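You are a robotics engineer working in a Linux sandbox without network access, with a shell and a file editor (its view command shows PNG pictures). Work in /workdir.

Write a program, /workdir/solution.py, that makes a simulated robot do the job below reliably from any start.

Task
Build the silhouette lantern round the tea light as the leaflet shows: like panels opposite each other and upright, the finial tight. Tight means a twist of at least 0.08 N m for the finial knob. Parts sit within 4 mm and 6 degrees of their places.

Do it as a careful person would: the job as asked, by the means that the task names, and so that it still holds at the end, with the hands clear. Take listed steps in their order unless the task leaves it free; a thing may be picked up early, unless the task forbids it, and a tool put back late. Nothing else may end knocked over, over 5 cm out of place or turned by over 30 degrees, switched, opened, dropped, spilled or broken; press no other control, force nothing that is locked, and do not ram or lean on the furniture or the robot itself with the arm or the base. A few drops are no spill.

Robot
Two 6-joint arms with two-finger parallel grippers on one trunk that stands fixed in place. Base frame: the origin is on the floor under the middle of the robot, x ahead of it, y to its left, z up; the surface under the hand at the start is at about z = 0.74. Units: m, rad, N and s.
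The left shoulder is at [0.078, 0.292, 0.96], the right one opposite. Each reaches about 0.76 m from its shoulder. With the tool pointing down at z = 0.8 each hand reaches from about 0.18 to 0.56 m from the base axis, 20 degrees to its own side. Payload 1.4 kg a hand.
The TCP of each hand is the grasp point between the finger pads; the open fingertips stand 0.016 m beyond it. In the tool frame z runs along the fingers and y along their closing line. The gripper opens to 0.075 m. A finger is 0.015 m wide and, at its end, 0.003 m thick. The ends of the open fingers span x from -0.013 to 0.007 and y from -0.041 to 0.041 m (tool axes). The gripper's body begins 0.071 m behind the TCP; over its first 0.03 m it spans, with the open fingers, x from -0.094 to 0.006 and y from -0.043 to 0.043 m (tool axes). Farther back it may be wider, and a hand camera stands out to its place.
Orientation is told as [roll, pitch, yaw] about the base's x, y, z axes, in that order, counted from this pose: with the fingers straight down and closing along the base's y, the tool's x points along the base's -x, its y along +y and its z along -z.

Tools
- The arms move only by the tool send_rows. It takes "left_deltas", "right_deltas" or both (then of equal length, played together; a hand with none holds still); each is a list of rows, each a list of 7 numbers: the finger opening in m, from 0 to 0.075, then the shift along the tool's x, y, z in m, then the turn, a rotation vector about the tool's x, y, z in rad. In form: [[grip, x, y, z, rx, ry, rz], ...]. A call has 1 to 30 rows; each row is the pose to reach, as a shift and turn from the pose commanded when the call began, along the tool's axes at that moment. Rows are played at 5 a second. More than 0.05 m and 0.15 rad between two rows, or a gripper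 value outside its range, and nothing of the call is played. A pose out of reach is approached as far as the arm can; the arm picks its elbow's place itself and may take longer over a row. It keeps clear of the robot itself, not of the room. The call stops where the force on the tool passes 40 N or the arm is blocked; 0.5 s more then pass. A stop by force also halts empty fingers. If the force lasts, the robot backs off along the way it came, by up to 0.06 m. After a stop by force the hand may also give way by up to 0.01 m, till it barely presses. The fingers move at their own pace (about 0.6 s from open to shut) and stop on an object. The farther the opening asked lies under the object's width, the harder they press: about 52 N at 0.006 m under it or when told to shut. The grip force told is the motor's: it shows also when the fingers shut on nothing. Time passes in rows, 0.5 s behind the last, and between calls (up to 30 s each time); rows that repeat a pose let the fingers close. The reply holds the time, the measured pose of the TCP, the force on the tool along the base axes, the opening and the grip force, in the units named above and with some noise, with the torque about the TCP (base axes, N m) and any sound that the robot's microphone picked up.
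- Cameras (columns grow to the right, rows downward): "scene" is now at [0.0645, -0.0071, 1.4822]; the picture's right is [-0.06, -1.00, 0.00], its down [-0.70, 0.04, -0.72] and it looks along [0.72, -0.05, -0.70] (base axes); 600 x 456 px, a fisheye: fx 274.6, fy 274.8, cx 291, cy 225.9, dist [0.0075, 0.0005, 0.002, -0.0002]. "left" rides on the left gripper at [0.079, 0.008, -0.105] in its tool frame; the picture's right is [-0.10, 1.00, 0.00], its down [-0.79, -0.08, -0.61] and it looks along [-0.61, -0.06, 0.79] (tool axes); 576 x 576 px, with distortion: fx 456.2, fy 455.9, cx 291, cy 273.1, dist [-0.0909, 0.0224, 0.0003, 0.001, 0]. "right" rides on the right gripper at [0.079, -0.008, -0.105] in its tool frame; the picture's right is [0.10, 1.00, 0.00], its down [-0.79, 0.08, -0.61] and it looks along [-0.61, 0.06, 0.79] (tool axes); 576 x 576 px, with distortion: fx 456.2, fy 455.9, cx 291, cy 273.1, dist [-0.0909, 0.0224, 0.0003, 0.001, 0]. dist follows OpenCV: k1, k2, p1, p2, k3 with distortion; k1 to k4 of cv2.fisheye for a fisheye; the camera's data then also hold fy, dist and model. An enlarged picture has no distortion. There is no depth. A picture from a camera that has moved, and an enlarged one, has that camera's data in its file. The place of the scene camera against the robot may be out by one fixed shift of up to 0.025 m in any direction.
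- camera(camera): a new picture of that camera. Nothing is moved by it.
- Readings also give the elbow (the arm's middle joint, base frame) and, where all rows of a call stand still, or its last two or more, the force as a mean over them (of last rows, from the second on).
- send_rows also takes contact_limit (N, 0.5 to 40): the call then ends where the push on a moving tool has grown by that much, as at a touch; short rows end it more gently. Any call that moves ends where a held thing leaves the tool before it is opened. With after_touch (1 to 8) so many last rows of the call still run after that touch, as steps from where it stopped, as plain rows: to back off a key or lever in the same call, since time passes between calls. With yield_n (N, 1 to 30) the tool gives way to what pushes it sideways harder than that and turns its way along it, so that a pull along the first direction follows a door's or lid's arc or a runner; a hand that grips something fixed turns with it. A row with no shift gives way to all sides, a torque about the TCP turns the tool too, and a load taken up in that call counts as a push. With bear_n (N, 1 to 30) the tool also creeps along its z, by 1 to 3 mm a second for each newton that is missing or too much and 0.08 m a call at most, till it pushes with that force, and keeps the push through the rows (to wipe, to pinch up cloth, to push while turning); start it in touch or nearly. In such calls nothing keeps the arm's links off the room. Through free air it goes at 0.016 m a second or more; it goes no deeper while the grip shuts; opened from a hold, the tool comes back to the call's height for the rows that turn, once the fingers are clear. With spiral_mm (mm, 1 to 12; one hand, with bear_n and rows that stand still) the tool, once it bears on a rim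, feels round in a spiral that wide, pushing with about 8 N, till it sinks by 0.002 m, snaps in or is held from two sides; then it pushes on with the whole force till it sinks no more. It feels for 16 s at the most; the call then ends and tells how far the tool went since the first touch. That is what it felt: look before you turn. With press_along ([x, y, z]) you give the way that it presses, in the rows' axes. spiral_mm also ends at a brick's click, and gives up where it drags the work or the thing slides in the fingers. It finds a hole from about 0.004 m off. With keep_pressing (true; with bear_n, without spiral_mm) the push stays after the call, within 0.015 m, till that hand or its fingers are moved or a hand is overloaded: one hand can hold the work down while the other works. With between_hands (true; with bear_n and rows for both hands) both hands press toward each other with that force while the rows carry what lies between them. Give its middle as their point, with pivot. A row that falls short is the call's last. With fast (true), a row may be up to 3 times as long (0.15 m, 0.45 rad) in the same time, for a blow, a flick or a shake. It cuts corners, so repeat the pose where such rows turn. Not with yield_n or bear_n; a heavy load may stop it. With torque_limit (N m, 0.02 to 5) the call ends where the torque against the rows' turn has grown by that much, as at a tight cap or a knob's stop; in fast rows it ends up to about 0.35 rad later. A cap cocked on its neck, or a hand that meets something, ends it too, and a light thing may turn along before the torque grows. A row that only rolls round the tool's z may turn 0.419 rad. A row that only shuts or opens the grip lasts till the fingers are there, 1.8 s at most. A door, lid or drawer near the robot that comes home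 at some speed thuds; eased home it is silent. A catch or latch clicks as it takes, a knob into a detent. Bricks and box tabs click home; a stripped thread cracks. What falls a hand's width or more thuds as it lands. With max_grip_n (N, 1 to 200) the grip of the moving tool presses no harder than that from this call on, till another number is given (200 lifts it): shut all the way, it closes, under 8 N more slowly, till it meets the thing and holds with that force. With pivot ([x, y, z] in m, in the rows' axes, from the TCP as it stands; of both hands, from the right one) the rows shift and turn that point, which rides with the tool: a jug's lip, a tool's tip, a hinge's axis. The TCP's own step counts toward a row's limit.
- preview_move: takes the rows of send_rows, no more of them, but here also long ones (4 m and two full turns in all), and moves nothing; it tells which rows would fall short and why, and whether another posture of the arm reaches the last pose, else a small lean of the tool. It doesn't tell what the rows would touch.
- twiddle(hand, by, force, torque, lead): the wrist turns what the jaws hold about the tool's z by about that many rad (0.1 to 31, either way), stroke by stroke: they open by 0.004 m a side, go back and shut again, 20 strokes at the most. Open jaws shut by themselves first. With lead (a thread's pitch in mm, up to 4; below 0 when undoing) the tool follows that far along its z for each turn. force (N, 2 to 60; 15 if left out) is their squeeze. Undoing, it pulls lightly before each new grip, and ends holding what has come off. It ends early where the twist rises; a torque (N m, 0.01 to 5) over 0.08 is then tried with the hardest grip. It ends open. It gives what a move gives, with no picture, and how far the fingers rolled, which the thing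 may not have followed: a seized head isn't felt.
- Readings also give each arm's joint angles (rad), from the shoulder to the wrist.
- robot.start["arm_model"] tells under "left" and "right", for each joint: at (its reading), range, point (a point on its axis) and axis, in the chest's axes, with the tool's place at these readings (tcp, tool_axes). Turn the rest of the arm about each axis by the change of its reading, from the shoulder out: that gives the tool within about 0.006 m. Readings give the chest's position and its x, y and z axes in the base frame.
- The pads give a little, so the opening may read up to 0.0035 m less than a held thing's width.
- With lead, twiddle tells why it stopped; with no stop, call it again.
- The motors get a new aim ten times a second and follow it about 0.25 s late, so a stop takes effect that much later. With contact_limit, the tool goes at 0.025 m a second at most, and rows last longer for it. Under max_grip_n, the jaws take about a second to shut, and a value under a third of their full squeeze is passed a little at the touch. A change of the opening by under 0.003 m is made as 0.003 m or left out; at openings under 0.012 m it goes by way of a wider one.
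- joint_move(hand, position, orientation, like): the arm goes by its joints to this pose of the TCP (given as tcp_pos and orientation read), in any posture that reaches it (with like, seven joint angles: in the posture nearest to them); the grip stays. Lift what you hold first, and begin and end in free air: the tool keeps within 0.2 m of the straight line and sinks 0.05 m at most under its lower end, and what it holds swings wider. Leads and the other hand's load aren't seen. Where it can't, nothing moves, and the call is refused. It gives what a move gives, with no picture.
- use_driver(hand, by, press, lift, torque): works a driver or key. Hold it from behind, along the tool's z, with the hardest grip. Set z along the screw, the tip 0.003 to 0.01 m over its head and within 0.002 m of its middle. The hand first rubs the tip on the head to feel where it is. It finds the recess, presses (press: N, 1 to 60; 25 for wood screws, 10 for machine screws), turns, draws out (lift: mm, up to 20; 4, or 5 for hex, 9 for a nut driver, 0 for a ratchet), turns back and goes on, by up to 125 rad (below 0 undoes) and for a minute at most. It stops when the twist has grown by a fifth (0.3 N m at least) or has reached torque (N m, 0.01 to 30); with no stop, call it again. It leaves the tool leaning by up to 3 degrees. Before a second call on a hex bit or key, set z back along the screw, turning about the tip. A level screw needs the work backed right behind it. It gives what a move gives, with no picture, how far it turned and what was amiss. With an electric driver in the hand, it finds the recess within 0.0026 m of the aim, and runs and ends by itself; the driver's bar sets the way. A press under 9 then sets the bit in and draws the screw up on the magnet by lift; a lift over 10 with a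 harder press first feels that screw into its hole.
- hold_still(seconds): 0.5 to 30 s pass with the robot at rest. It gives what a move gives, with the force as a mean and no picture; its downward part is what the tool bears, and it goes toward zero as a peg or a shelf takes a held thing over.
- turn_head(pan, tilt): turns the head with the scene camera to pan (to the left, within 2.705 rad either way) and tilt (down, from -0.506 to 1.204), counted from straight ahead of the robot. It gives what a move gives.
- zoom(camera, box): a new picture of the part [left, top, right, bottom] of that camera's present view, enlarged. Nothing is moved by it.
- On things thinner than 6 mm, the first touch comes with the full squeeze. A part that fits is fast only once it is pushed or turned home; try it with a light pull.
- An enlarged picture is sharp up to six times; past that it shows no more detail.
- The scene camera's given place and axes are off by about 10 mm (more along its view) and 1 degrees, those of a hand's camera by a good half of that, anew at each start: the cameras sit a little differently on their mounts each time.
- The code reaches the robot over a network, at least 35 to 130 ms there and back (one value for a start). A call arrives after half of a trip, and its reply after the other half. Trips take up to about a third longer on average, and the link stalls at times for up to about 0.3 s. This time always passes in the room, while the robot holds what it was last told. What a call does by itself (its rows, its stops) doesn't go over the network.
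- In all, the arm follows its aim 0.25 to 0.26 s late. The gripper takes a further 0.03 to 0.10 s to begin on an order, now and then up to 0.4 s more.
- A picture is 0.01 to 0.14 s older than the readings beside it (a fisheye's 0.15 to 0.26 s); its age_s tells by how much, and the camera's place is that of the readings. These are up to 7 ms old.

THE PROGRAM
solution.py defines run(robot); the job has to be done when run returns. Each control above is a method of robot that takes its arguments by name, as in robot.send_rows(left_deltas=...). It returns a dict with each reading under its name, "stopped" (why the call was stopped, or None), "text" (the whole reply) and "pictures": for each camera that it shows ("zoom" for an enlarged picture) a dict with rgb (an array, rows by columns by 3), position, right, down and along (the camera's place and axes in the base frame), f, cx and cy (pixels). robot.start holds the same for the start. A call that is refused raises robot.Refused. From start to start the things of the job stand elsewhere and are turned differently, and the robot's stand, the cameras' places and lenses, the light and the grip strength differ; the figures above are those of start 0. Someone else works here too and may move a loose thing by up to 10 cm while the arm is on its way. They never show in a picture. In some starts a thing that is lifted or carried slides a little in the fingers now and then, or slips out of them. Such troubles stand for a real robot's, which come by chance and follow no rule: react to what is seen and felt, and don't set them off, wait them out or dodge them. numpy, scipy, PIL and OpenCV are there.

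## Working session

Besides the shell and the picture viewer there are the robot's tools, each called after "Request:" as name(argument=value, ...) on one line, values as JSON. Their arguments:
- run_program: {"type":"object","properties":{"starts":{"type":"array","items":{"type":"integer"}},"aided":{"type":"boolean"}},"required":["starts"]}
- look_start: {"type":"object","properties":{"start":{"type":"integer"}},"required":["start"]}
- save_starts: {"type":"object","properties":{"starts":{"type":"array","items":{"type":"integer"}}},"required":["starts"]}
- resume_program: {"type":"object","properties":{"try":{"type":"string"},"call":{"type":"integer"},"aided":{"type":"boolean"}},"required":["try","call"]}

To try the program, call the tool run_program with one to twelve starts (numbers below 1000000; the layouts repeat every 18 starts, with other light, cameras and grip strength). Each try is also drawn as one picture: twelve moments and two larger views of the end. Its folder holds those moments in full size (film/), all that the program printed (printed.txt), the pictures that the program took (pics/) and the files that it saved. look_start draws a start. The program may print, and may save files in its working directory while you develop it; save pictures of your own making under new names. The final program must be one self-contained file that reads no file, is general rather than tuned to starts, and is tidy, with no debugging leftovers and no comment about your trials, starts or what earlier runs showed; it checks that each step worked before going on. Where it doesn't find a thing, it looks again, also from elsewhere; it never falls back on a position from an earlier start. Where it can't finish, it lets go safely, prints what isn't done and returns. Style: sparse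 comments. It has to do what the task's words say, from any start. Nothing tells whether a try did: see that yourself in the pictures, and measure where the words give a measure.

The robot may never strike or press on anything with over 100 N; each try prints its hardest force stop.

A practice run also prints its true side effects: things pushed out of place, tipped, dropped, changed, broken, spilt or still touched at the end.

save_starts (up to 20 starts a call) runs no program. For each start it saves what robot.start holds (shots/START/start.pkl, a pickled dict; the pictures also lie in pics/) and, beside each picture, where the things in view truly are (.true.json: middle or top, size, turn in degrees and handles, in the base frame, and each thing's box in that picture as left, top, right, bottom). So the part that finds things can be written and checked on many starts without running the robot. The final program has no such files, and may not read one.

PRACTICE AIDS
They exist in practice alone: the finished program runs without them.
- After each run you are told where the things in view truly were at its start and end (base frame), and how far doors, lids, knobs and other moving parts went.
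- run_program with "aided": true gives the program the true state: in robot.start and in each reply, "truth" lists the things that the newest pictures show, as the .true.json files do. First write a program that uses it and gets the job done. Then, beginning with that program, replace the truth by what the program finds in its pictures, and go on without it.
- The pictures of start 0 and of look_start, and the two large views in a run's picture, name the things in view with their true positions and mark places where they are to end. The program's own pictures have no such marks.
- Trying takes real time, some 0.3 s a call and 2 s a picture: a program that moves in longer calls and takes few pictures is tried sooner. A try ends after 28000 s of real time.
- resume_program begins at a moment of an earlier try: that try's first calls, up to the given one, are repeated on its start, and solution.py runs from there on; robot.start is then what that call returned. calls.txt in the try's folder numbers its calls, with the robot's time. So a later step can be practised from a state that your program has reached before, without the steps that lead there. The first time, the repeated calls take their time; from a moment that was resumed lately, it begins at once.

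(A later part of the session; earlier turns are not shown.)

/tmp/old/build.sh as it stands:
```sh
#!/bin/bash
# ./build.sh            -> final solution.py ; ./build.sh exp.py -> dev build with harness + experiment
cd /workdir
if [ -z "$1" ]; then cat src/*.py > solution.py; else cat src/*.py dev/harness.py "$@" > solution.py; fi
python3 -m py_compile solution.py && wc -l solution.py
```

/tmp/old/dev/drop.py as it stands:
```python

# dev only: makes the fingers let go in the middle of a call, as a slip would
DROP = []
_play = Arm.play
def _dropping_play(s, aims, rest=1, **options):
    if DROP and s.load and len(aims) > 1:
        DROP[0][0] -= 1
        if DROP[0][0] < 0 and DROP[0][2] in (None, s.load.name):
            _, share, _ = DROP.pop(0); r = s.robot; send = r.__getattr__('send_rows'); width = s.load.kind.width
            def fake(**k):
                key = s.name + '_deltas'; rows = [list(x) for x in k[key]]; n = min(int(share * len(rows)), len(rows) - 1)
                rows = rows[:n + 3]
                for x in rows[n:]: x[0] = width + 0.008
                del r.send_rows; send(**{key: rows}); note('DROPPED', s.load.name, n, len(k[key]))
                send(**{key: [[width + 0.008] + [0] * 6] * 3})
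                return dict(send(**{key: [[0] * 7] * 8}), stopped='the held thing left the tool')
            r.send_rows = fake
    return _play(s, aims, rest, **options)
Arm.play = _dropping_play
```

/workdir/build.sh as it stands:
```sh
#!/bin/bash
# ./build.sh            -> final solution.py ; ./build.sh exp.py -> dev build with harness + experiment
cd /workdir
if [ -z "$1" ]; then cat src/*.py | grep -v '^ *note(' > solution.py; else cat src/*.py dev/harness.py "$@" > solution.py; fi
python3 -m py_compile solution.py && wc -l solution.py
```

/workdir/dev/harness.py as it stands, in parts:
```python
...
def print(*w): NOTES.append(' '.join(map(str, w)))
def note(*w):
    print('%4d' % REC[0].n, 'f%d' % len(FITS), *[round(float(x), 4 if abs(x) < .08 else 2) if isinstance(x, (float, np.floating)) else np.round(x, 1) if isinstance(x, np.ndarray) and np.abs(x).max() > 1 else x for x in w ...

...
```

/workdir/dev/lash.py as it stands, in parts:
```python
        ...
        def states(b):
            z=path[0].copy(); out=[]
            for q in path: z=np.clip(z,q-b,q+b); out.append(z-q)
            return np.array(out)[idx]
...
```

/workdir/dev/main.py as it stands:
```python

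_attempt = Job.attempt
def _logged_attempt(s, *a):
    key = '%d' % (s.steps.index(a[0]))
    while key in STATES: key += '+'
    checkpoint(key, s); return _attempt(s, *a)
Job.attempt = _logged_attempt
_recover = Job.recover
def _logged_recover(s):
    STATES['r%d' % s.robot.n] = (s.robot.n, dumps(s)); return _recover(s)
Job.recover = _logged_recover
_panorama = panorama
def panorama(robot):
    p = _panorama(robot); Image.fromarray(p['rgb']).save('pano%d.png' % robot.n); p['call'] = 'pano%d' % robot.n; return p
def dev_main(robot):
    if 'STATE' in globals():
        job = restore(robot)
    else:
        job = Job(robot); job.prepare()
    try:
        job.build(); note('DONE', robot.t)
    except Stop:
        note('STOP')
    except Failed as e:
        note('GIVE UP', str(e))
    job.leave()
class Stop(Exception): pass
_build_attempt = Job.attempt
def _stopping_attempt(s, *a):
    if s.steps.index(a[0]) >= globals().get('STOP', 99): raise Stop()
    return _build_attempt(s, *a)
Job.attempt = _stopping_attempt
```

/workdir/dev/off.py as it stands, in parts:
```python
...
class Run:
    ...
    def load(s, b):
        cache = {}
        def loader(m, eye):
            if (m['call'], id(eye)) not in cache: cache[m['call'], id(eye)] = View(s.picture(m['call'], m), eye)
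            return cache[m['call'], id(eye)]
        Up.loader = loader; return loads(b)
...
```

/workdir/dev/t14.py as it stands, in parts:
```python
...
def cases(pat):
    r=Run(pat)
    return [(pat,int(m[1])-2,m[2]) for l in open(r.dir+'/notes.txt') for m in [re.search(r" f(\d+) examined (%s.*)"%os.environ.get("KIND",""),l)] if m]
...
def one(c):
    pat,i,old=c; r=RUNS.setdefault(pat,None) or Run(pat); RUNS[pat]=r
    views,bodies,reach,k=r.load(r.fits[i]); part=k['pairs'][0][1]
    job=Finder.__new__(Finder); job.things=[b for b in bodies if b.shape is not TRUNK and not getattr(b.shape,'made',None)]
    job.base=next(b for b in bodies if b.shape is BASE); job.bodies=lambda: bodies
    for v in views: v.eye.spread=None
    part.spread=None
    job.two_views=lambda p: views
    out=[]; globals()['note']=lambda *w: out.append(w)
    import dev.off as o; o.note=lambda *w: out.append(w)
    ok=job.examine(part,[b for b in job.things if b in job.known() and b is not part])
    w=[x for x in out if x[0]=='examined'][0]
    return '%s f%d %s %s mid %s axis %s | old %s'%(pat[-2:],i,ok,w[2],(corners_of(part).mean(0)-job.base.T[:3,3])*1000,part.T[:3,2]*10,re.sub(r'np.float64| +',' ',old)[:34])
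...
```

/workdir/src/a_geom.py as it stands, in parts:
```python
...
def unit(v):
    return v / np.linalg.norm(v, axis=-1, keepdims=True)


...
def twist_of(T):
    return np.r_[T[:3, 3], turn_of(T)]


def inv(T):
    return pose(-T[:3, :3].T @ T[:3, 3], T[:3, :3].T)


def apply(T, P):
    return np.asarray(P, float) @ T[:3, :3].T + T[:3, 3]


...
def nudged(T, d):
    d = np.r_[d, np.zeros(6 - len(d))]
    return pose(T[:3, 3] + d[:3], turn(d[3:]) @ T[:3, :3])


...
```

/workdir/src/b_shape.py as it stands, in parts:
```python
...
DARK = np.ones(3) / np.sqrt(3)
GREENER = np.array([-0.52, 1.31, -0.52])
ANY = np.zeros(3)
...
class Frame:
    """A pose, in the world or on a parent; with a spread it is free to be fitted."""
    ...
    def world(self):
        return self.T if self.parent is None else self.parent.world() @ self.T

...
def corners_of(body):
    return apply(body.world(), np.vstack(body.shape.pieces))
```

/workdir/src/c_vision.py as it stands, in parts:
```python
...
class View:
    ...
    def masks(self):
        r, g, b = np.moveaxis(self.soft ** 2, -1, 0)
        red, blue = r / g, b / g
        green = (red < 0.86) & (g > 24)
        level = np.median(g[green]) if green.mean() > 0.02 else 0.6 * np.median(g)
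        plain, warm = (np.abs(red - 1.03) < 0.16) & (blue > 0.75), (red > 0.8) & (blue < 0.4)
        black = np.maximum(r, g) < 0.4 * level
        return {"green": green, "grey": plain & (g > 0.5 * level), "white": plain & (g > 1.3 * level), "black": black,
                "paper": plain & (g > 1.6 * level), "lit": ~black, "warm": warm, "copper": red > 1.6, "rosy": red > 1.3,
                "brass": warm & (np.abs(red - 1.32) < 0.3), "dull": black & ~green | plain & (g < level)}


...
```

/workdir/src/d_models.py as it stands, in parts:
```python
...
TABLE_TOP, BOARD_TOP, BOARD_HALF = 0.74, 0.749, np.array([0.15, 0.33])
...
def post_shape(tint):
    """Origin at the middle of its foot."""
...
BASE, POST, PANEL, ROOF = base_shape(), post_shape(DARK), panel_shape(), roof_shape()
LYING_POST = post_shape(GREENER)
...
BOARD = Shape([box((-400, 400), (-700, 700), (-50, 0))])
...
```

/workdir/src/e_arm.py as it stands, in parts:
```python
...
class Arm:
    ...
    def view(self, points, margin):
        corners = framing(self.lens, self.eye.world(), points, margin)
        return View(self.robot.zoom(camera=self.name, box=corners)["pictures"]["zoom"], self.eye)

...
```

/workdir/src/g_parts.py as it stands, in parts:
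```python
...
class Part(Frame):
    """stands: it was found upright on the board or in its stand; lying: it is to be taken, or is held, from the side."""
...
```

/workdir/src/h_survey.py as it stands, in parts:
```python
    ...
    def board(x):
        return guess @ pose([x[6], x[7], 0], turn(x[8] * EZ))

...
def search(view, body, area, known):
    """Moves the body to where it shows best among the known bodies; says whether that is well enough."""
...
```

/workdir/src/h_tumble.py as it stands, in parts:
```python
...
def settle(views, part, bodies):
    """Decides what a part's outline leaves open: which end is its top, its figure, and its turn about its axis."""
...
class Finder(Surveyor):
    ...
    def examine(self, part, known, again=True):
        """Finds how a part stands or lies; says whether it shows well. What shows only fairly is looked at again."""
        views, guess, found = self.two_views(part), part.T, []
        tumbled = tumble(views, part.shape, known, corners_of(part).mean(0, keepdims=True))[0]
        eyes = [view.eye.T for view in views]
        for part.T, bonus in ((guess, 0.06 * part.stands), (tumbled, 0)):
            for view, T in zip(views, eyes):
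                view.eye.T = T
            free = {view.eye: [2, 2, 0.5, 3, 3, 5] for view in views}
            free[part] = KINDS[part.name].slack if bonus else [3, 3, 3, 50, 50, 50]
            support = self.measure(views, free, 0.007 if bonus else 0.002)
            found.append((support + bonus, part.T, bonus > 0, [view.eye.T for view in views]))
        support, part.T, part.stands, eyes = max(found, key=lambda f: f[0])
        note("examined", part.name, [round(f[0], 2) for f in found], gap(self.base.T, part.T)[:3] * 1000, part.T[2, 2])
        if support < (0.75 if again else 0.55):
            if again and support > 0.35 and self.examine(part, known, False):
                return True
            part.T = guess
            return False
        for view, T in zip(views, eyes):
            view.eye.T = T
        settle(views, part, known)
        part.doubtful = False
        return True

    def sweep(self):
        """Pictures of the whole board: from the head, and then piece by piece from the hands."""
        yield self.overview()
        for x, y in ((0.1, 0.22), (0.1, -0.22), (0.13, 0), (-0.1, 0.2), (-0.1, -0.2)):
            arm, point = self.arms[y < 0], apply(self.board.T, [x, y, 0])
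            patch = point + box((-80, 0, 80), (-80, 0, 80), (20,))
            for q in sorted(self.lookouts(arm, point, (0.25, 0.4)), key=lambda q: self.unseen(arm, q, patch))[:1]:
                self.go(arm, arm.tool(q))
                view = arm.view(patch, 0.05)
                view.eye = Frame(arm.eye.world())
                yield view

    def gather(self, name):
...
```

View /tmp/a.png

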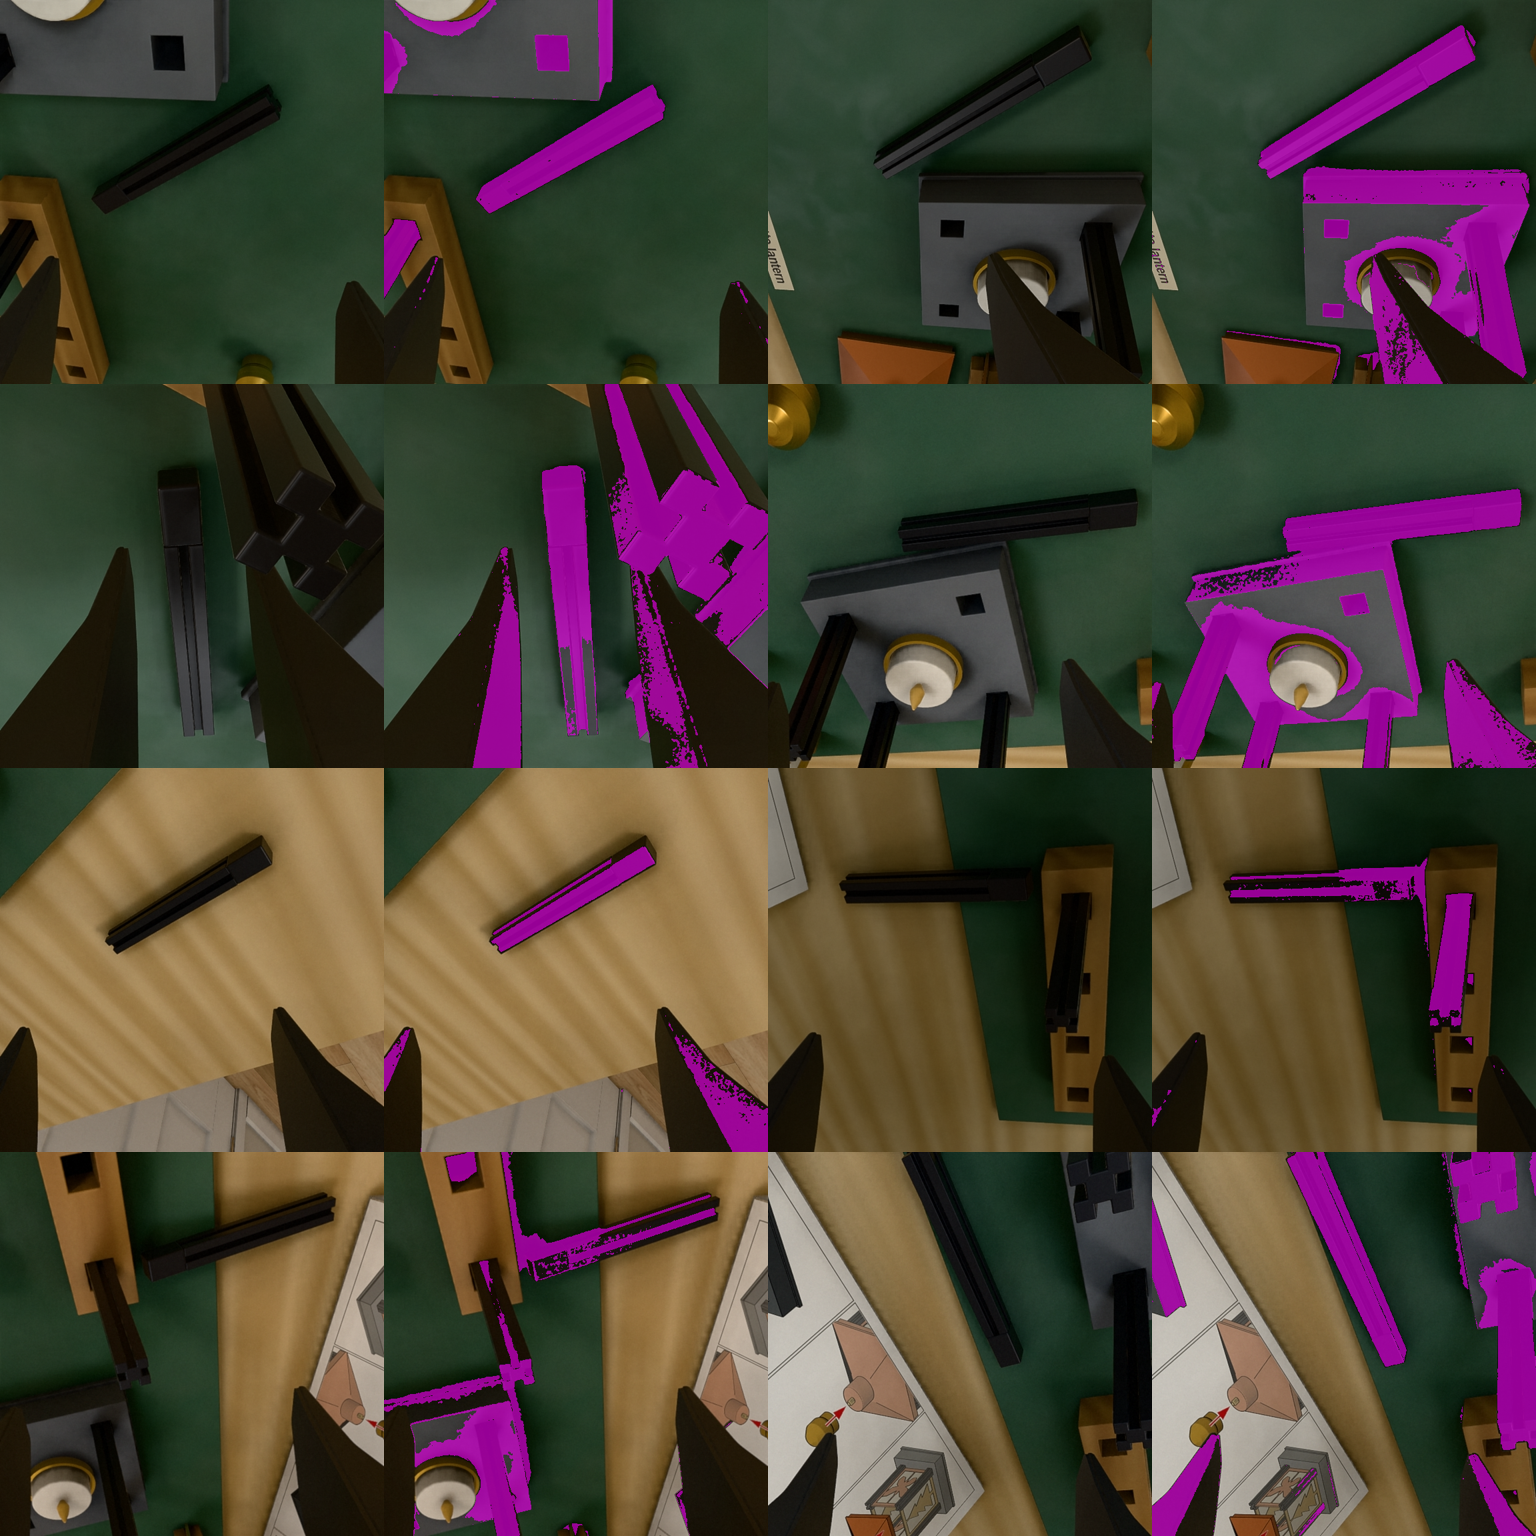

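```bash
cd /workdir && export OMP_NUM_THREADS=1 PYTHONPATH=/workdir && python3 - <<'E'
from dev.ed import *
sub('src/c_vision.py','"dull": black & ~green | plain & (g < level)','"dull": ~green & (red < 1.5) & (np.maximum(r, g) < level)')
E
cat > dev/t15.py <<'E'
import dev.off as o, dev.t14 as t, re, sys, numpy as np
C=[c for p in '034_start83 035_start91 036_start96 037_start123 038_start124'.split() for c in t.cases(p)]
C=[c for c in C if (c[0][-2:],c[1]) not in (('96',44),('96',84))]
rows=[[] for c in C]
for tint in eval(sys.argv[1]):
    o.GREENER[:]=tint; o.LYING_POST.edges=o.post_shape(o.GREENER).edges
    for c,row in zip(C,rows):
        s=t.one(c).replace('np.float64','')
        m=re.search(r'\[\((.*?)\), \((.*?)\)\] mid \[ *(\S+) +(\S+) +(\S+?) *\]',s)
        row.append('%.2f %4.0f %4.0f %4.0f'%(max(float(m[1]),float(m[2])),*map(float,m.groups()[2:])))
for c,row in zip(C,rows): print(c[0][-3:],'%3d'%c[1],' | '.join(row))
E
KIND=post python3 dev/t15.py "[(-0.52,1.31,-0.52),(-0.28,1.4,-0.9),(-0.35,1.4,-0.5),(-0.9,2.2,-0.9)]"
```

```text
t83   2 0.75   70    4  -22 | 0.66   70    8  -20 | 0.76   70    5  -21 | 0.80   70    5  -22
t83   6 0.59   69    5  -21 | 0.57   67   -7  -26 | 0.49   69    5  -21 | 0.71   69    9  -18
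t83  11 0.69  105   41  -22 | 0.78  104   40  -20 | 0.95  105   40  -22 | 0.80  105   41  -22
t83  15 0.82  107   39  -26 | 0.73  106   39  -25 | 0.87  104   42  -20 | 0.86  106   40  -23
t83  20 0.72  112   37  -25 | 0.67  111   36  -23 | 0.89  110   36  -22 | 0.76  110   36  -22
t83  24 0.76  112   35  -25 | 0.76  110   34  -22 | 0.84  109   39  -20 | 0.79  110   34  -22
t91 107 0.87  -69   72  -21 | 0.86  -68   72  -22 | 0.91  -70   73  -21 | 0.89  -69   73  -22
t91 111 0.88  -69   72  -21 | 0.80  -71   73  -19 | 0.88  -70   72  -21 | 0.84  -69   72  -21
t91 116 0.87  -69   72  -22 | 0.84  -71   73  -19 | 0.88  -69   72  -20 | 0.83  -71   74  -19
t91 120 0.70  -71   79  -10 | 0.69  -68   69  -26 | 0.78  -72   73   -9 | 0.75  -71   78  -11
t91 132 0.76  -36  404  -33 | 0.61  -35  402  -33 | 0.80  -38  401  -31 | 0.71  -29  405  -48
t96 106 0.74   -2   58    5 | 0.62   -2   58    5 | 0.83   -1   59    2 | 0.82   -1   59    1
t96 114 0.87 -138  147  -22 | 0.85 -138  147  -22 | 0.93 -139  146  -24 | 0.92 -138  146  -25
t96 120 0.91 -139  146  -24 | 0.89 -139  146  -24 | 0.92 -139  146  -24 | 0.91 -139  146  -24
123  76 0.91  117  128  -20 | 0.74  118  130  -31 | 0.91  117  128  -20 | 0.80  117  127  -21
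123  81 0.94  116  126  -22 | 0.80  112  126  -24 | 0.85  112  127  -23 | 0.94  116  126  -22
124  78 0.85  -15  100  -24 | 0.87  -14  105  -26 | 0.83  -15  101  -23 | 0.87  -14  105  -26
124  82 0.89  -13  101  -24 | 0.85  -14  102  -21 | 0.93  -14  103  -18 | 0.87  -13  101  -24
124  88 0.88  -14  105  -26 | 0.86  -15  100  -25 | 0.82  -14  104  -24 | 0.86  -15  100  -25
124  93 0.88  -14  104  -26 | 0.86  -15  100  -26 | 0.88  -15  102  -20 | 0.85  -15  100  -25
124  97 0.84  -12  106  -16 | 0.85  -14  102  -20 | 0.93  -14  103  -19 | 0.88  -14  102  -20
124 102 0.86  -14  104  -25 | 0.88  -14  104  -25 | 0.87  -15  101  -22 | 0.87  -14  104  -25
124 106 0.88  -14  102  -21 | 0.85  -13  100  -25 | 0.91  -13  100  -25 | 0.85  -14  102  -21
```

```bash
cd /workdir && export OMP_NUM_THREADS=1 PYTHONPATH=/workdir && python3 - <<'E'
from dev.ed import *
sub('src/b_shape.py','[-0.52, 1.31, -0.52]','[-0.35, 1.4, -0.5]')
sub('src/h_tumble.py','''        settle(views, part, known)
        part.doubtful = False
        return True
''','''        settle(views, part, known)
        if not part.stands:
            self.lay(part, views)
        part.doubtful = False
        return True

    def lay(self, part, views):
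        """Shifts a part along the line of sight till it rests on the board or the table, unless it is well above them."""
        P = corners_of(part)
        on_board = (np.abs(apply(inv(self.board.T), P)[:, :2]) < BOARD_HALF).all(1)
        height = (P[:, 2] - np.where(on_board, BOARD_TOP, TABLE_TOP)).min()
        sight = sum(unit(view.eye.T[:3, 3] - P.mean(0)) for view in views)
        note("lay", height * 1000)
        if height < 0.012:
            part.T = nudged(part.T, -height * sight / sight[2])
''')
sub('dev/t14.py',"    for v in views: v.eye.spread=None\n","    job.board=r.load(r.states['0'][1]).board; job.board=job.board if isinstance(job.board,Frame) else Frame(job.board)\n    for v in views: v.eye.spread=None\n")
E
grep -n "def nudged" -A6 src/a_geom.py; grep -c examined runs/03[2-8]*/notes.txt | grep -v ':0'; python3 dev/t14.py : 035_start91 036_start96 037_start123 038_start124 2>&1 | sed 's/np.float64//g' | cut -d'|' -f1
```

```text
70:def nudged(T, d):
71-    d = np.r_[d, np.zeros(6 - len(d))]
72-    return pose(T[:3, 3] + d[:3], turn(d[3:]) @ T[:3, :3])
73-
74-
75-def swung(T, point, w):
76-    """Pose T turned by the rotation vector w about a point of the outer frame."""
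runs/032_start76/notes.txt:3
runs/032_start83/notes.txt:38
runs/032_start86/notes.txt:14
runs/032_start87/notes.txt:8
runs/033_start86/notes.txt:4
runs/034_start83/notes.txt:6
runs/035_start91/notes.txt:12
runs/035_start97/notes.txt:3
runs/036_start91/notes.txt:1
runs/036_start96/notes.txt:5
runs/037_start118/notes.txt:1
runs/037_start119/notes.txt:1
runs/037_start121/notes.txt:1
runs/037_start123/notes.txt:2
runs/038_start124/notes.txt:7
runs/038_start125/notes.txt:1
runs/038_start126/notes.txt:1
runs/038_start128/notes.txt:1
multiprocessing.pool.RemoteTraceback: 
"""
Traceback (most recent call last):
  File "/workdir/dev/t14.py", line 13, in one
    job.board=r.load(r.states['0'][1]).board; job.board=job.board if isinstance(job.board,Frame) else Frame(job.board)
              ^^^^^^^^^^^^^^^^^^^^^^^^^^^^^^
AttributeError: 'Job' object has no attribute 'board'
"""

The above exception was the direct cause of the following exception:

Traceback (most recent call last):
  File "/workdir/dev/t14.py", line 25, in <module>
    for s in P.imap(one,C): print(s,flush=True)
             ~~~~~~^^^^^^^
AttributeError: 'Job' object has no attribute 'board'
```

```bash
cd /workdir && export OMP_NUM_THREADS=1 PYTHONPATH=/workdir && python3 - <<'E'
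from dev.ed import *
sub('dev/t14.py',"job.board=r.load(r.states['0'][1]).board; job.board=job.board if isinstance(job.board,Frame) else Frame(job.board)","job.board=next(b for b in r.load(r.states['0'][1]).things if b.shape is BOARD)")
E
python3 dev/t14.py : 035_start91 035_start97 036_start96 037_start123 038_start124 032_start87 033_start86 2>&1 | sed 's/np.float64//g' | cut -c1-125
```

```text
91 f107 True [(0.81), (0.91)] mid [-70.   72.2 -19.8] axis [ -0.  -10.    0.1] | old post [ (0.68),  (0.69)] [-69.6 0. 
91 f111 True [(0.61), (0.88)] mid [-69.7  71.7 -19.8] axis [ -0.  -10.    0.1] | old post [ (0.59),  (0.65)] [-65.3 111
91 f116 True [(0.69), (0.88)] mid [-69.5  72.1 -20.1] axis [ -0. -10.   0.] | old post [ (0.62),  (0.63)] [-69. 0.6 
91 f120 True [(0.73), (0.77)] mid [-67.9  73.7 -20.1] axis [ -0. -10.   0.] | old post [ (0.7),  (0.81)] [-66.7 108.
91 f132 True [(0.57), (0.79)] mid [-38.5 400.8 -29.2] axis [10.   0.1  0. ] | old post [ (0.73),  (0.98)] [-73.6 402
91 f158 True [(0.92), (0.86)] mid [  95.7 -142.4   17. ] axis [-1.3 -0.1  9.9] | old panel [ (0.92),  (0.86)] [ 101.2 -
91 f164 True [(0.71), (0.84)] mid [  11.8 -253.1   17.2] axis [-1.3  0.   9.9] | old panel [ (0.71),  (0.74)] [ 14.9 -2
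91 f170 True [(0.84), (0.74)] mid [  10.9 -253.2   17.3] axis [-1.2  0.1  9.9] | old panel [ (0.84),  (0.86)] [ 18.2 -2
91 f175 True [(0.92), (0.33)] mid [   4.3 -150.8   16.8] axis [-1.2 -0.1  9.9] | old panel [ (0.92),  (0.33)] [ 9.6 -15
91 f181 True [(0.84), (0.28)] mid [ 105.1 -243.    16.9] axis [-1.3 -0.1  9.9] | old panel [ (0.84),  (0.32)] [ 110.6 -
91 f303 True [(0.87), (0.81)] mid [ -93.3 -155.4   13.2] axis [ 0.  0. 10.] | old roof [ (0.87),  (0.81)] [ -93.4 -1
91 f323 True [(0.96), (0.9)] mid [-137.2  -32.   -10.6] axis [ 0.1  0.  10. ] | old finial [ (0.96),  (0.89)] [-137.3 
97 f28 False [(0.19), (0.3)] mid [-175.2   36.   -15.8] axis [-9.4 -0.  -3.4] | old tea light [ (0.19),  (0.32)] [-154
97 f34 False [(0.21), (0.33)] mid [-176.   -32.6  -16.1] axis [-9.4 -0.  -3.5] | old tea light [ (0.21),  (0.28)] [-160
97 f60 True [(0.83), (0.76)] mid [130.5 248.  -14.6] axis [ 4.1 -0.1  9.1] | old tea light [ (0.83),  (0.76)] [124.
96 f44 True [(0.96), (0.9)] mid [ 55.9 270.   10.4] axis [-0.  -0.1 10. ] | old post [ (0.96),  (0.9)] [ 55.9 270.
96 f84 True [(0.91), (0.66)] mid [ 56.8 224.1  10.4] axis [-0.  -0.1 10. ] | old post [ (0.91),  (0.66)] [ 56.8 224
96 f106 True [(0.5), (0.77)] mid [-2.3 58.2  5.1] axis [-5.8 -8.1 -0. ] | old post [ (0.36),  (0.87)] [-43.7 -0.
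96 f114 True [(0.76), (0.93)] mid [-139.9  147.6  -18.7] axis [4.  9.2 0.5] | old post [ (0.62),  (0.64)] [-153.6 11
96 f120 True [(0.62), (0.9)] mid [-139.6  147.7  -19.7] axis [ 4.2  9.1 -0.1] | old post [ (0.68),  (0.66)] [-152.8 11
23 f76 True [(0.22), (0.62)] mid [116.6 127.7 -19.7] axis [ 9.9  0.4 -1.3] | old post [ (0.22),  (0.59)] [ 74.9 128
23 f81 True [(0.85), (0.82)] mid [109.5 127.7 -18.2] axis [ 9.9  0.4 -1.6] | old post [ (0.57),  (0.56)] [ 74.8 127
24 f78 True [(0.43), (0.91)] mid [-14.4 103.6 -20.2] axis [-8.5 -5.3  0.1] | old post [ (0.6),  (0.61)] [-74.4 65.8
24 f82 True [(0.38), (0.94)] mid [-15.  102.4 -18.6] axis [-8.6 -5.1  0.5] | old post [ (0.59),  (0.6)] [ 17.8 121.
24 f88 True [(0.6), (0.84)] mid [-15.3 101.2 -20.2] axis [-8.5 -5.3  0. ] | old post [ (0.68),  (0.81)] [-74. 69.1
24 f93 True [(0.59), (0.82)] mid [-15.1 103.5 -19.6] axis [-8.5 -5.3  0.2] | old post [ (0.74),  (0.58)] [-74.9 65.
24 f97 True [(0.65), (0.93)] mid [-13.8 102.9 -19.9] axis [-8.5 -5.3  0.1] | old post [ (0.62),  (0.63)] [ 20.4 119
24 f102 True [(0.57), (0.83)] mid [-15.2 103.  -19.5] axis [-8.5 -5.3  0.2] | old post [ (0.72),  (0.61)] [-73.7 68.
24 f106 True [(0.4), (0.92)] mid [-15.3 102.3 -18.4] axis [-8.6 -5.1  0.6] | old post [ (0.63),  (0.69)] [-74.7 64.
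87 f25 True [(0.44), (0.77)] mid [-27.8 105.5  -7.1] axis [-0.  10.  -0.3] | old tea light [ (0.36),  (0.76)] [-28.
87 f29 True [(0.8), (0.75)] mid [-127.8   48.8  -10.6] axis [ 0. -0. 10.] | old tea light [ (0.8),  (0.73)] [-127.
87 f172 True [(1.01), (0.96)] mid [  -0.7 -241.3   16.9] axis [1.4 0.  9.9] | old panel [ (1.01),  (0.96)] [ -6.5 -2
87 f289 True [(0.31), (0.81)] mid [ -3.4 174.5 -12.9] axis [ 2.9  9.6 -0.4] | old finial [ (0.3),  (0.81)] [ -6.9 15
87 f292 True [(0.28), (0.83)] mid [ -2.8 174.8 -12.9] axis [ 2.9  9.6 -0.4] | old finial [ (0.27),  (0.81)] [ -6.7 1
87 f296 True [(0.33), (0.81)] mid [-11.2 154.7 -12.4] axis [2.4 9.5 1.9] | old finial [ (0.35),  (0.82)] [-14.2 1
87 f300 True [(0.84), (0.79)] mid [-117.8   58.2  -11. ] axis [ 0. -0. 10.] | old finial [ (0.84),  (0.78)] [-117.8 
87 f303 True [(0.82), (0.77)] mid [-105.6   56.   -11. ] axis [ 0.  0. 10.] | old finial [ (0.82),  (0.76)] [-105.6 
multiprocessing.pool.RemoteTraceback: 
"""
Traceback (most recent call last):
  File "/workdir/dev/t14.py", line 13, in one
    job.board=next(b for b in r.load(r.states['0'][1]).things if b.shape is BOARD)
                                     ~~~~~~~~^^^^^
KeyError: '0'
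"""

The above exception was the direct cause of the following exception:

Traceback (most recent call last):
  File "/workdir/dev/t14.py", line 25, in <module>
    for s in P.imap(one,C): print(s,flush=True)
             ~~~~~~^^^^^^^
KeyError: '0'
```

```bash
cd /workdir && export OMP_NUM_THREADS=1 PYTHONPATH=/workdir && cat > /tmp/m.py <<'E'
from dev.off import *
import dev.off as o
new=Part.edges
for pat in ('035_start91','036_start96','037_start123','038_start124'):
    r=Run(pat)
    for i,b in enumerate(r.fits):
        if not 70<i<150: continue
        views,bodies,reach,k=r.load(b); part=k['pairs'][0][1]
        if len(views)==1 and part.shape is POST and abs(part.world()[2,2])<.6:
            out=[]
            for e in (Frame.edges,new):
                Part.edges=e
                views,bodies,reach,k=r.load(b); part=k['pairs'][0][1]; T=inv(views[0].eye.world())@part.world()
                rawfit(views,bodies,reach,**k); out.append('%.2f %s'%(part.support,np.round(twist_of(inv(T)@inv(views[0].eye.world())@part.world())[:3]*1000,1)))
            print(pat[-3:],i,'held' if part.parent else 'lies',*out)
E
python3 /tmp/m.py
```

```text
t91 113 lies 0.64 [-0.1 -0.8  0.5] 0.53 [-0.4 -1.9 -0.1]
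t91 122 lies 0.71 [ 0.2 -2.4  3.4] 0.57 [ 0.  -2.9  4. ]
t91 123 held 0.94 [-0.2  3.2 -4.9] 0.93 [-0.1  3.3 -5.1]
t91 127 held 0.95 [ 0.1 -0.1 -0.1] 0.95 [ 0.1 -0.2  0. ]
t91 134 lies 0.97 [ 0.3  1.7 -1.8] 0.97 [ 0.3  1.5 -1.6]
t91 135 held 0.95 [-0.1  1.3 -1.5] 0.95 [-0.1  1.2 -1.3]
t91 136 held 0.95 [ 0.   0.5 -0.7] 0.95 [ 0.   0.5 -0.7]
t91 137 held 0.85 [-0.9 -2.4  2.3] 0.85 [-0.8 -2.4  2.2]
t91 138 held 0.85 [0.3 0.2 2.7] 0.85 [0.3 0.  3.1]
t96 108 lies 0.87 [ 0.9 -2.   2.1] 0.92 [ 0.3 -0.1  3.2]
t96 109 held 0.88 [ 0.4 -1.9  0. ] 0.93 [ 0.3 -2.2 -0. ]
t96 122 lies 0.72 [ 0.8  1.3 -1.2] 0.97 [ 1.   3.1 -2.3]
t96 123 held 0.94 [-0.5 -2.3  2.5] 0.94 [-0.5 -2.3  2.5]
t96 124 held 0.93 [-0.1  2.3 -2.2] 0.94 [-0.1  2.3 -2.2]
t96 125 held 0.83 [-1.6 -3.  -5.3] 0.84 [-1.6 -3.  -5.5]
t96 126 held 0.90 [0.6 2.1 3.1] 0.89 [0.6 2.1 3.1]
123 83 lies 0.88 [ 0.3 -1.5 -0. ] 0.85 [ 0.2 -1.6 -0. ]
123 84 held 0.91 [ 0.1 -0.6  0.4] 0.91 [ 0.1 -0.4  0.4]
123 85 held 0.64 [-0.2  1.7 -1.4] 0.66 [-0.1  2.1 -2. ]
123 86 held 0.14 [-8.7  1.3 -2.2] 0.11 [-2.   8.6 -3.8]
123 87 held 0.09 [-18.   -4.7 -49.8] 0.23 [  2.6   6.4 -36.7]
123 88 held 0.93 [ 0.2 -1.2  0.7] 0.93 [ 0.2 -1.2  0.8]
123 89 held 0.65 [-0.1  2.  -2.3] 0.67 [-0.1  2.  -2.2]
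123 90 held 0.20 [ 2.7 -0.7  1.1] 0.14 [ 2.9 -0.6  1. ]
123 91 held 0.13 [ 2.9 15.4 12.8] 0.40 [  5.9  -2.9 -46.4]
123 92 held 0.93 [ 0.1 -1.7  1.4] 0.93 [ 0.1 -1.8  1.5]
123 93 held 0.92 [-0.2  0.9 -1.2] 0.93 [-0.2  1.1 -1.4]
123 94 held 0.75 [-3.5  1.7  0.1] 0.76 [-3.5  1.6 -0. ]
123 95 held 0.74 [-0.9  0.1  0.2] 0.73 [-0.9 -0.   0.1]
124 84 lies 0.51 [-0.1 -3.   2.3] 0.36 [-0.6  0.1  0.7]
124 85 lies 0.56 [-0.2 -3.1  3.6] 0.36 [-0.6  0.1  1.9]
124 90 lies 0.78 [-0.3 -1.  -1.5] 0.52 [-0.4 -0.  -0.1]
124 99 lies 0.87 [ -1.8  -8.9 -13. ] 0.80 [ -1.8  -8.6 -12.7]
124 108 lies 0.24 [-1.  -2.7  1. ] 0.33 [-0.5  0.   0.9]
124 109 lies 0.46 [ 0.2  0.6 -0.6] 0.37 [ 0.2  2.  -0.6]
124 110 held 0.96 [ 0.  -0.2 -0.3] 0.96 [ 0.  -0.2 -0.2]
```

```bash
cd /workdir && cat > /tmp/d.py <<'E'
RANDOM = [[1,2],[3,4]]
STOP = 5
E
./build.sh dev/drop.py /tmp/d.py dev/main.py && cat dev/sum.py | head -30
```

```text
2688 solution.py
import sys,glob,re
for d in sorted(glob.glob('/workdir/runs/'+sys.argv[1]+'*')):
    L=open(d+'/notes.txt').read().split('\n'); cps=[l.split() for l in L if l.startswith('## checkpoint')]
    end=[l for l in L if l.startswith('calls')]; calls=[int(c[4]) for c in cps]+[int(end[0].split()[1])]
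    print(d.split('/')[-1],'DONE' if any(re.search(r'f\d+ DONE',l) for l in L) else 'NOT DONE',end[0],'|',' '.join('%s:%d'%(c[2],b-a) for c,a,b in zip(cps,calls,calls[1:])))
    for l in L:
        m=re.search(r'slid\? \S+ (\S+) (\S+)',l)
        if re.search(r'TROUBLE|DROP|GIVE|examined|\[call|Error|Failed|Dropped|tight|Refused',l) or m and float(m[2])>float(m[1])+.02 and max(abs(float(x)) for x in l.split("[")[1].split("]")[0].split()[:3])>7 or 'base moved' in l and max(map(lambda x:abs(float(x)),l.split('[')[1][:-1].split()[:2]))>2: print('   ',l[:230])
```

Request:
run_program(starts=[124,91,83,76,86,87])

```text
start 124: the program ran to its end; ended at 1770 s after 708 calls; force stops 0; side effects: none; picture: runs/039_start124/film.png
truly, at the start (base frame, m): battery tea light middle [0.355, 0.118, 0.766], turned -174.0 degrees; corner post middle [0.527, 0.248, 0.803], turned -90.0 degrees; corner post middle [0.527, 0.203, 0.803], turned -90.0 degrees; corner post middle [0.527, 0.158, 0.803], turned -90.0 degrees; corner post middle [0.527, 0.113, 0.803], turned -90.0 degrees; fir tree panel middle [0.555, -0.17, 0.792], turned -90.0 degrees; butterfly panel middle [0.555, -0.27, 0.792], turned -90.0 degrees; fir tree panel middle [0.465, -0.27, 0.792], turned -90.0 degrees; butterfly panel middle [0.465, -0.17, 0.792], turned -90.0 degrees; lantern roof middle [0.389, -0.175, 0.776], turned 174.0 degrees; finial knob middle [0.394, 0.24, 0.764], turned 71.0 degrees; pendant box middle [0.472, -0.71, 0.749], turned -86.0 degrees; wax tin middle [0.562, -0.71, 0.748], turned -90.0 degrees
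truly, at the end (base frame, m): battery tea light middle [0.472, -0.019, 0.792], turned -40.0 degrees; corner post middle [0.508, 0.016, 0.809], turned -90.0 degrees; corner post middle [0.508, -0.056, 0.809], turned -90.0 degrees; corner post middle [0.436, -0.056, 0.809], turned 0.0 degrees; corner post middle [0.436, 0.016, 0.809], turned -90.0 degrees; fir tree panel middle [0.553, -0.17, 0.792], turned -90.0 degrees; butterfly panel middle [0.553, -0.27, 0.792], turned -90.0 degrees; fir tree panel middle [0.463, -0.27, 0.792], turned -90.0 degrees; butterfly panel middle [0.463, -0.17, 0.792], turned -90.0 degrees; lantern roof middle [0.389, -0.175, 0.776], turned 174.0 degrees; finial knob middle [0.394, 0.24, 0.764], turned 71.0 degrees; pendant box middle [0.472, -0.71, 0.749], turned -86.0 degrees
 705 f196 STOP

start 91: the program ran to its end; ended at 630 s after 302 calls; force stops 0; side effects: none; picture: runs/039_start91/film.png
truly, at the start (base frame, m): battery tea light middle [0.335, 0.122, 0.766], turned 175.0 degrees; corner post middle [0.477, 0.297, 0.803], turned -90.0 degrees; corner post middle [0.477, 0.252, 0.803], turned -90.0 degrees; corner post middle [0.477, 0.207, 0.803], turned -90.0 degrees; corner post middle [0.477, 0.162, 0.803], turned -90.0 degrees; fir tree panel middle [0.505, -0.12, 0.792], turned -90.0 degrees; butterfly panel middle [0.505, -0.22, 0.792], turned -90.0 degrees; fir tree panel middle [0.415, -0.22, 0.792], turned -90.0 degrees; butterfly panel middle [0.415, -0.12, 0.792], turned -90.0 degrees; lantern roof middle [0.316, -0.115, 0.776], turned 6.0 degrees; finial knob middle [0.283, 0.01, 0.764], turned 174.0 degrees; pendant box middle [0.422, -0.66, 0.749], turned -86.0 degrees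; wax tin middle [0.512, -0.66, 0.748], turned -90.0 degrees
truly, at the end (base frame, m): battery tea light middle [0.421, 0.03, 0.792], turned 69.0 degrees; corner post middle [0.458, -0.006, 0.809], turned -180.0 degrees; corner post middle [0.458, 0.066, 0.809], turned 90.0 degrees; corner post middle [0.386, -0.006, 0.809], turned -180.0 degrees; corner post middle [0.386, 0.066, 0.809], turned 0.0 degrees; fir tree panel middle [0.503, -0.12, 0.792], turned -90.0 degrees; butterfly panel middle [0.503, -0.22, 0.792], turned -90.0 degrees; fir tree panel middle [0.413, -0.22, 0.792], turned -90.0 degrees; butterfly panel middle [0.413, -0.12, 0.792], turned -90.0 degrees; lantern roof middle [0.316, -0.115, 0.776], turned 6.0 degrees; finial knob middle [0.283, 0.01, 0.764], turned 174.0 degrees; pendant box middle [0.422, -0.66, 0.749], turned -86.0 degrees; wax tin middle [0.512, -0.66, 0.748], turned -90.0 degrees
 300 f126 STOP

start 83: the program ran to its end; ended at 932 s after 444 calls; force stops 0; side effects: none; picture: runs/039_start83/film.png
truly, at the start (base frame, m): battery tea light middle [0.287, 0.045, 0.766], turned 170.0 degrees; corner post middle [0.477, 0.198, 0.803], turned -90.0 degrees; corner post middle [0.477, 0.153, 0.803], turned -90.0 degrees; corner post middle [0.477, 0.108, 0.803], turned -90.0 degrees; corner post middle [0.477, 0.063, 0.803], turned -90.0 degrees; fir tree panel middle [0.505, -0.22, 0.792], turned -90.0 degrees; butterfly panel middle [0.505, -0.32, 0.792], turned -90.0 degrees; fir tree panel middle [0.415, -0.32, 0.792], turned -90.0 degrees; butterfly panel middle [0.415, -0.22, 0.792], turned -90.0 degrees; lantern roof middle [0.325, -0.348, 0.776], turned -86.0 degrees; lantern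 base middle [0.422, -0.07, 0.765], turned -90.0 degrees; green job board middle [0.392, -0.07, 0.756], turned -90.0 degrees; lantern leaflet middle [0.693, -0.075, 0.873], turned -85.0 degrees
truly, at the end (base frame, m): battery tea light middle [0.422, -0.069, 0.792], turned 80.0 degrees; corner post middle [0.458, -0.105, 0.809], turned -179.0 degrees; corner post middle [0.457, -0.033, 0.809], turned -90.0 degrees; corner post middle [0.386, -0.105, 0.809], turned -90.0 degrees; corner post middle [0.385, -0.034, 0.809], turned 1.0 degrees; fir tree panel middle [0.503, -0.22, 0.792], turned -90.0 degrees; butterfly panel middle [0.503, -0.32, 0.792], turned -90.0 degrees; fir tree panel middle [0.413, -0.32, 0.792], turned -90.0 degrees; butterfly panel middle [0.413, -0.22, 0.792], turned -90.0 degrees; lantern roof middle [0.325, -0.348, 0.776], turned -86.0 degrees; finial knob middle [0.54, 0.232, 0.764], turned 2.0 degrees
 441 f181 STOP

start 76: the program ran to its end; ended at 808 s after 387 calls; force stops 0; side effects: none; picture: runs/039_start76/film.png
truly, at the start (base frame, m): battery tea light middle [0.338, 0.155, 0.766], turned -35.0 degrees; corner post middle [0.427, 0.197, 0.803], turned -90.0 degrees; corner post middle [0.427, 0.152, 0.803], turned -90.0 degrees; corner post middle [0.427, 0.107, 0.803], turned -90.0 degrees; corner post middle [0.427, 0.062, 0.803], turned -90.0 degrees; fir tree panel middle [0.455, -0.22, 0.792], turned -90.0 degrees; butterfly panel middle [0.455, -0.32, 0.792], turned -90.0 degrees; fir tree panel middle [0.365, -0.32, 0.792], turned -90.0 degrees; butterfly panel middle [0.365, -0.22, 0.792], turned -90.0 degrees; lantern roof middle [0.267, -0.26, 0.776], turned -90.0 degrees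; finial knob middle [0.284, 0.192, 0.764], turned -103.0 degrees; lantern base middle [0.372, -0.07, 0.765], turned -90.0 degrees; green job board middle [0.342, -0.07, 0.756], turned -90.0 degrees; lantern leaflet middle [0.644, -0.128, 0.873], turned -87.0 degrees
truly, at the end (base frame, m): battery tea light middle [0.385, -0.076, 0.792], turned -96.0 degrees; corner post middle [0.42, -0.113, 0.809], turned -2.0 degrees; corner post middle [0.422, -0.041, 0.809], turned 179.0 degrees; corner post middle [0.348, -0.111, 0.809], turned 179.0 degrees; corner post middle [0.35, -0.039, 0.809], turned -91.0 degrees; fir tree panel middle [0.462, -0.228, 0.792], turned -91.0 degrees; butterfly panel middle [0.459, -0.328, 0.792], turned -91.0 degrees; fir tree panel middle [0.369, -0.326, 0.792], turned -91.0 degrees; butterfly panel middle [0.372, -0.226, 0.792], turned -91.0 degrees; lantern roof middle [0.275, -0.264, 0.776], turned -91.0 degrees; finial knob middle [0.303, 0.188, 0.764], turned -104.0 degrees; pendant box middle [0.372, -0.76, 0.749], turned -86.0 degrees; lantern base middle [0.385, -0.076, 0.765], turned -91.0 degrees; wax tin middle [0.462, -0.76, 0.748], turned -90.0 degrees
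 385 f204 STOP

start 86: the program ran to its end; ended at 937 s after 430 calls; force stops 0; side effects: none; picture: runs/039_start86/film.png
truly, at the start (base frame, m): battery tea light middle [0.258, 0.208, 0.766], turned -112.0 degrees; corner post middle [0.427, 0.247, 0.803], turned -90.0 degrees; corner post middle [0.427, 0.202, 0.803], turned -90.0 degrees; corner post middle [0.427, 0.157, 0.803], turned -90.0 degrees; corner post middle [0.427, 0.112, 0.803], turned -90.0 degrees; fir tree panel middle [0.455, -0.17, 0.792], turned -90.0 degrees; butterfly panel middle [0.455, -0.27, 0.792], turned -90.0 degrees; fir tree panel middle [0.365, -0.27, 0.792], turned -90.0 degrees; butterfly panel middle [0.365, -0.17, 0.792], turned -90.0 degrees; lantern roof middle [0.267, -0.21, 0.776], turned -90.0 degrees; finial knob middle [0.385, 0.178, 0.764], turned -88.0 degrees; lantern base middle [0.372, -0.02, 0.765], turned -90.0 degrees; green job board middle [0.342, -0.02, 0.756], turned -90.0 degrees; lantern leaflet middle [0.64, -0.038, 0.873], turned -93.0 degrees
truly, at the end (base frame, m): battery tea light middle [0.372, -0.02, 0.792], turned 1.0 degrees; corner post middle [0.409, -0.056, 0.809], turned -180.0 degrees; corner post middle [0.408, 0.016, 0.809], turned 90.0 degrees; corner post middle [0.337, -0.056, 0.809], turned 0.0 degrees; corner post middle [0.336, 0.015, 0.809], turned -90.0 degrees; fir tree panel middle [0.453, -0.17, 0.792], turned -90.0 degrees; butterfly panel middle [0.453, -0.27, 0.792], turned -90.0 degrees; fir tree panel middle [0.363, -0.27, 0.792], turned -90.0 degrees; butterfly panel middle [0.363, -0.17, 0.792], turned -90.0 degrees; lantern roof middle [0.267, -0.21, 0.776], turned -90.0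 degrees; finial knob middle [0.385, 0.178, 0.764], turned -88.0 degrees; pendant box middle [0.372, -0.71, 0.749], turned -86.0 degrees; wax tin middle [0.462, -0.71, 0.748], turned -90.0 degrees
 428 f158 STOP

start 87: the program ran to its end; ended at 1247 s after 543 calls; force stops 0; side effects: none; picture: runs/039_start87/film.png
truly, at the start (base frame, m): battery tea light middle [0.36, 0.136, 0.766], turned 162.0 degrees; corner post middle [0.427, 0.198, 0.803], turned -90.0 degrees; corner post middle [0.427, 0.153, 0.803], turned -90.0 degrees; corner post middle [0.427, 0.108, 0.803], turned -90.0 degrees; corner post middle [0.427, 0.063, 0.803], turned -90.0 degrees; fir tree panel middle [0.455, -0.22, 0.792], turned -90.0 degrees; butterfly panel middle [0.455, -0.32, 0.792], turned -90.0 degrees; fir tree panel middle [0.365, -0.32, 0.792], turned -90.0 degrees; butterfly panel middle [0.365, -0.22, 0.792], turned -90.0 degrees; lantern roof middle [0.287, -0.234, 0.776], turned 78.0 degrees; finial knob middle [0.365, 0.08, 0.764], turned 95.0 degrees; lantern base middle [0.372, -0.07, 0.765], turned -90.0 degrees; green job board middle [0.342, -0.07, 0.756], turned -90.0 degrees; lantern leaflet middle [0.646, -0.162, 0.873], turned -99.0 degrees
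truly, at the end (base frame, m): battery tea light middle [0.371, -0.068, 0.792], turned -33.0 degrees; corner post middle [0.407, -0.105, 0.809], turned -90.0 degrees; corner post middle [0.407, -0.033, 0.809], turned -180.0 degrees; corner post middle [0.336, -0.033, 0.809], turned -90.0 degrees; corner post middle [0.335, -0.105, 0.809], turned 180.0 degrees; fir tree panel middle [0.453, -0.22, 0.792], turned -90.0 degrees; butterfly panel middle [0.453, -0.32, 0.792], turned -90.0 degrees; fir tree panel middle [0.363, -0.32, 0.792], turned -90.0 degrees; butterfly panel middle [0.363, -0.22, 0.792], turned -90.0 degrees; lantern roof middle [0.287, -0.234, 0.776], turned 78.0 degrees; finial knob middle [0.365, 0.08, 0.764], turned 95.0 degrees; pendant box middle [0.372, -0.76, 0.749], turned -86.0 degrees
 540 f182 STOP
```

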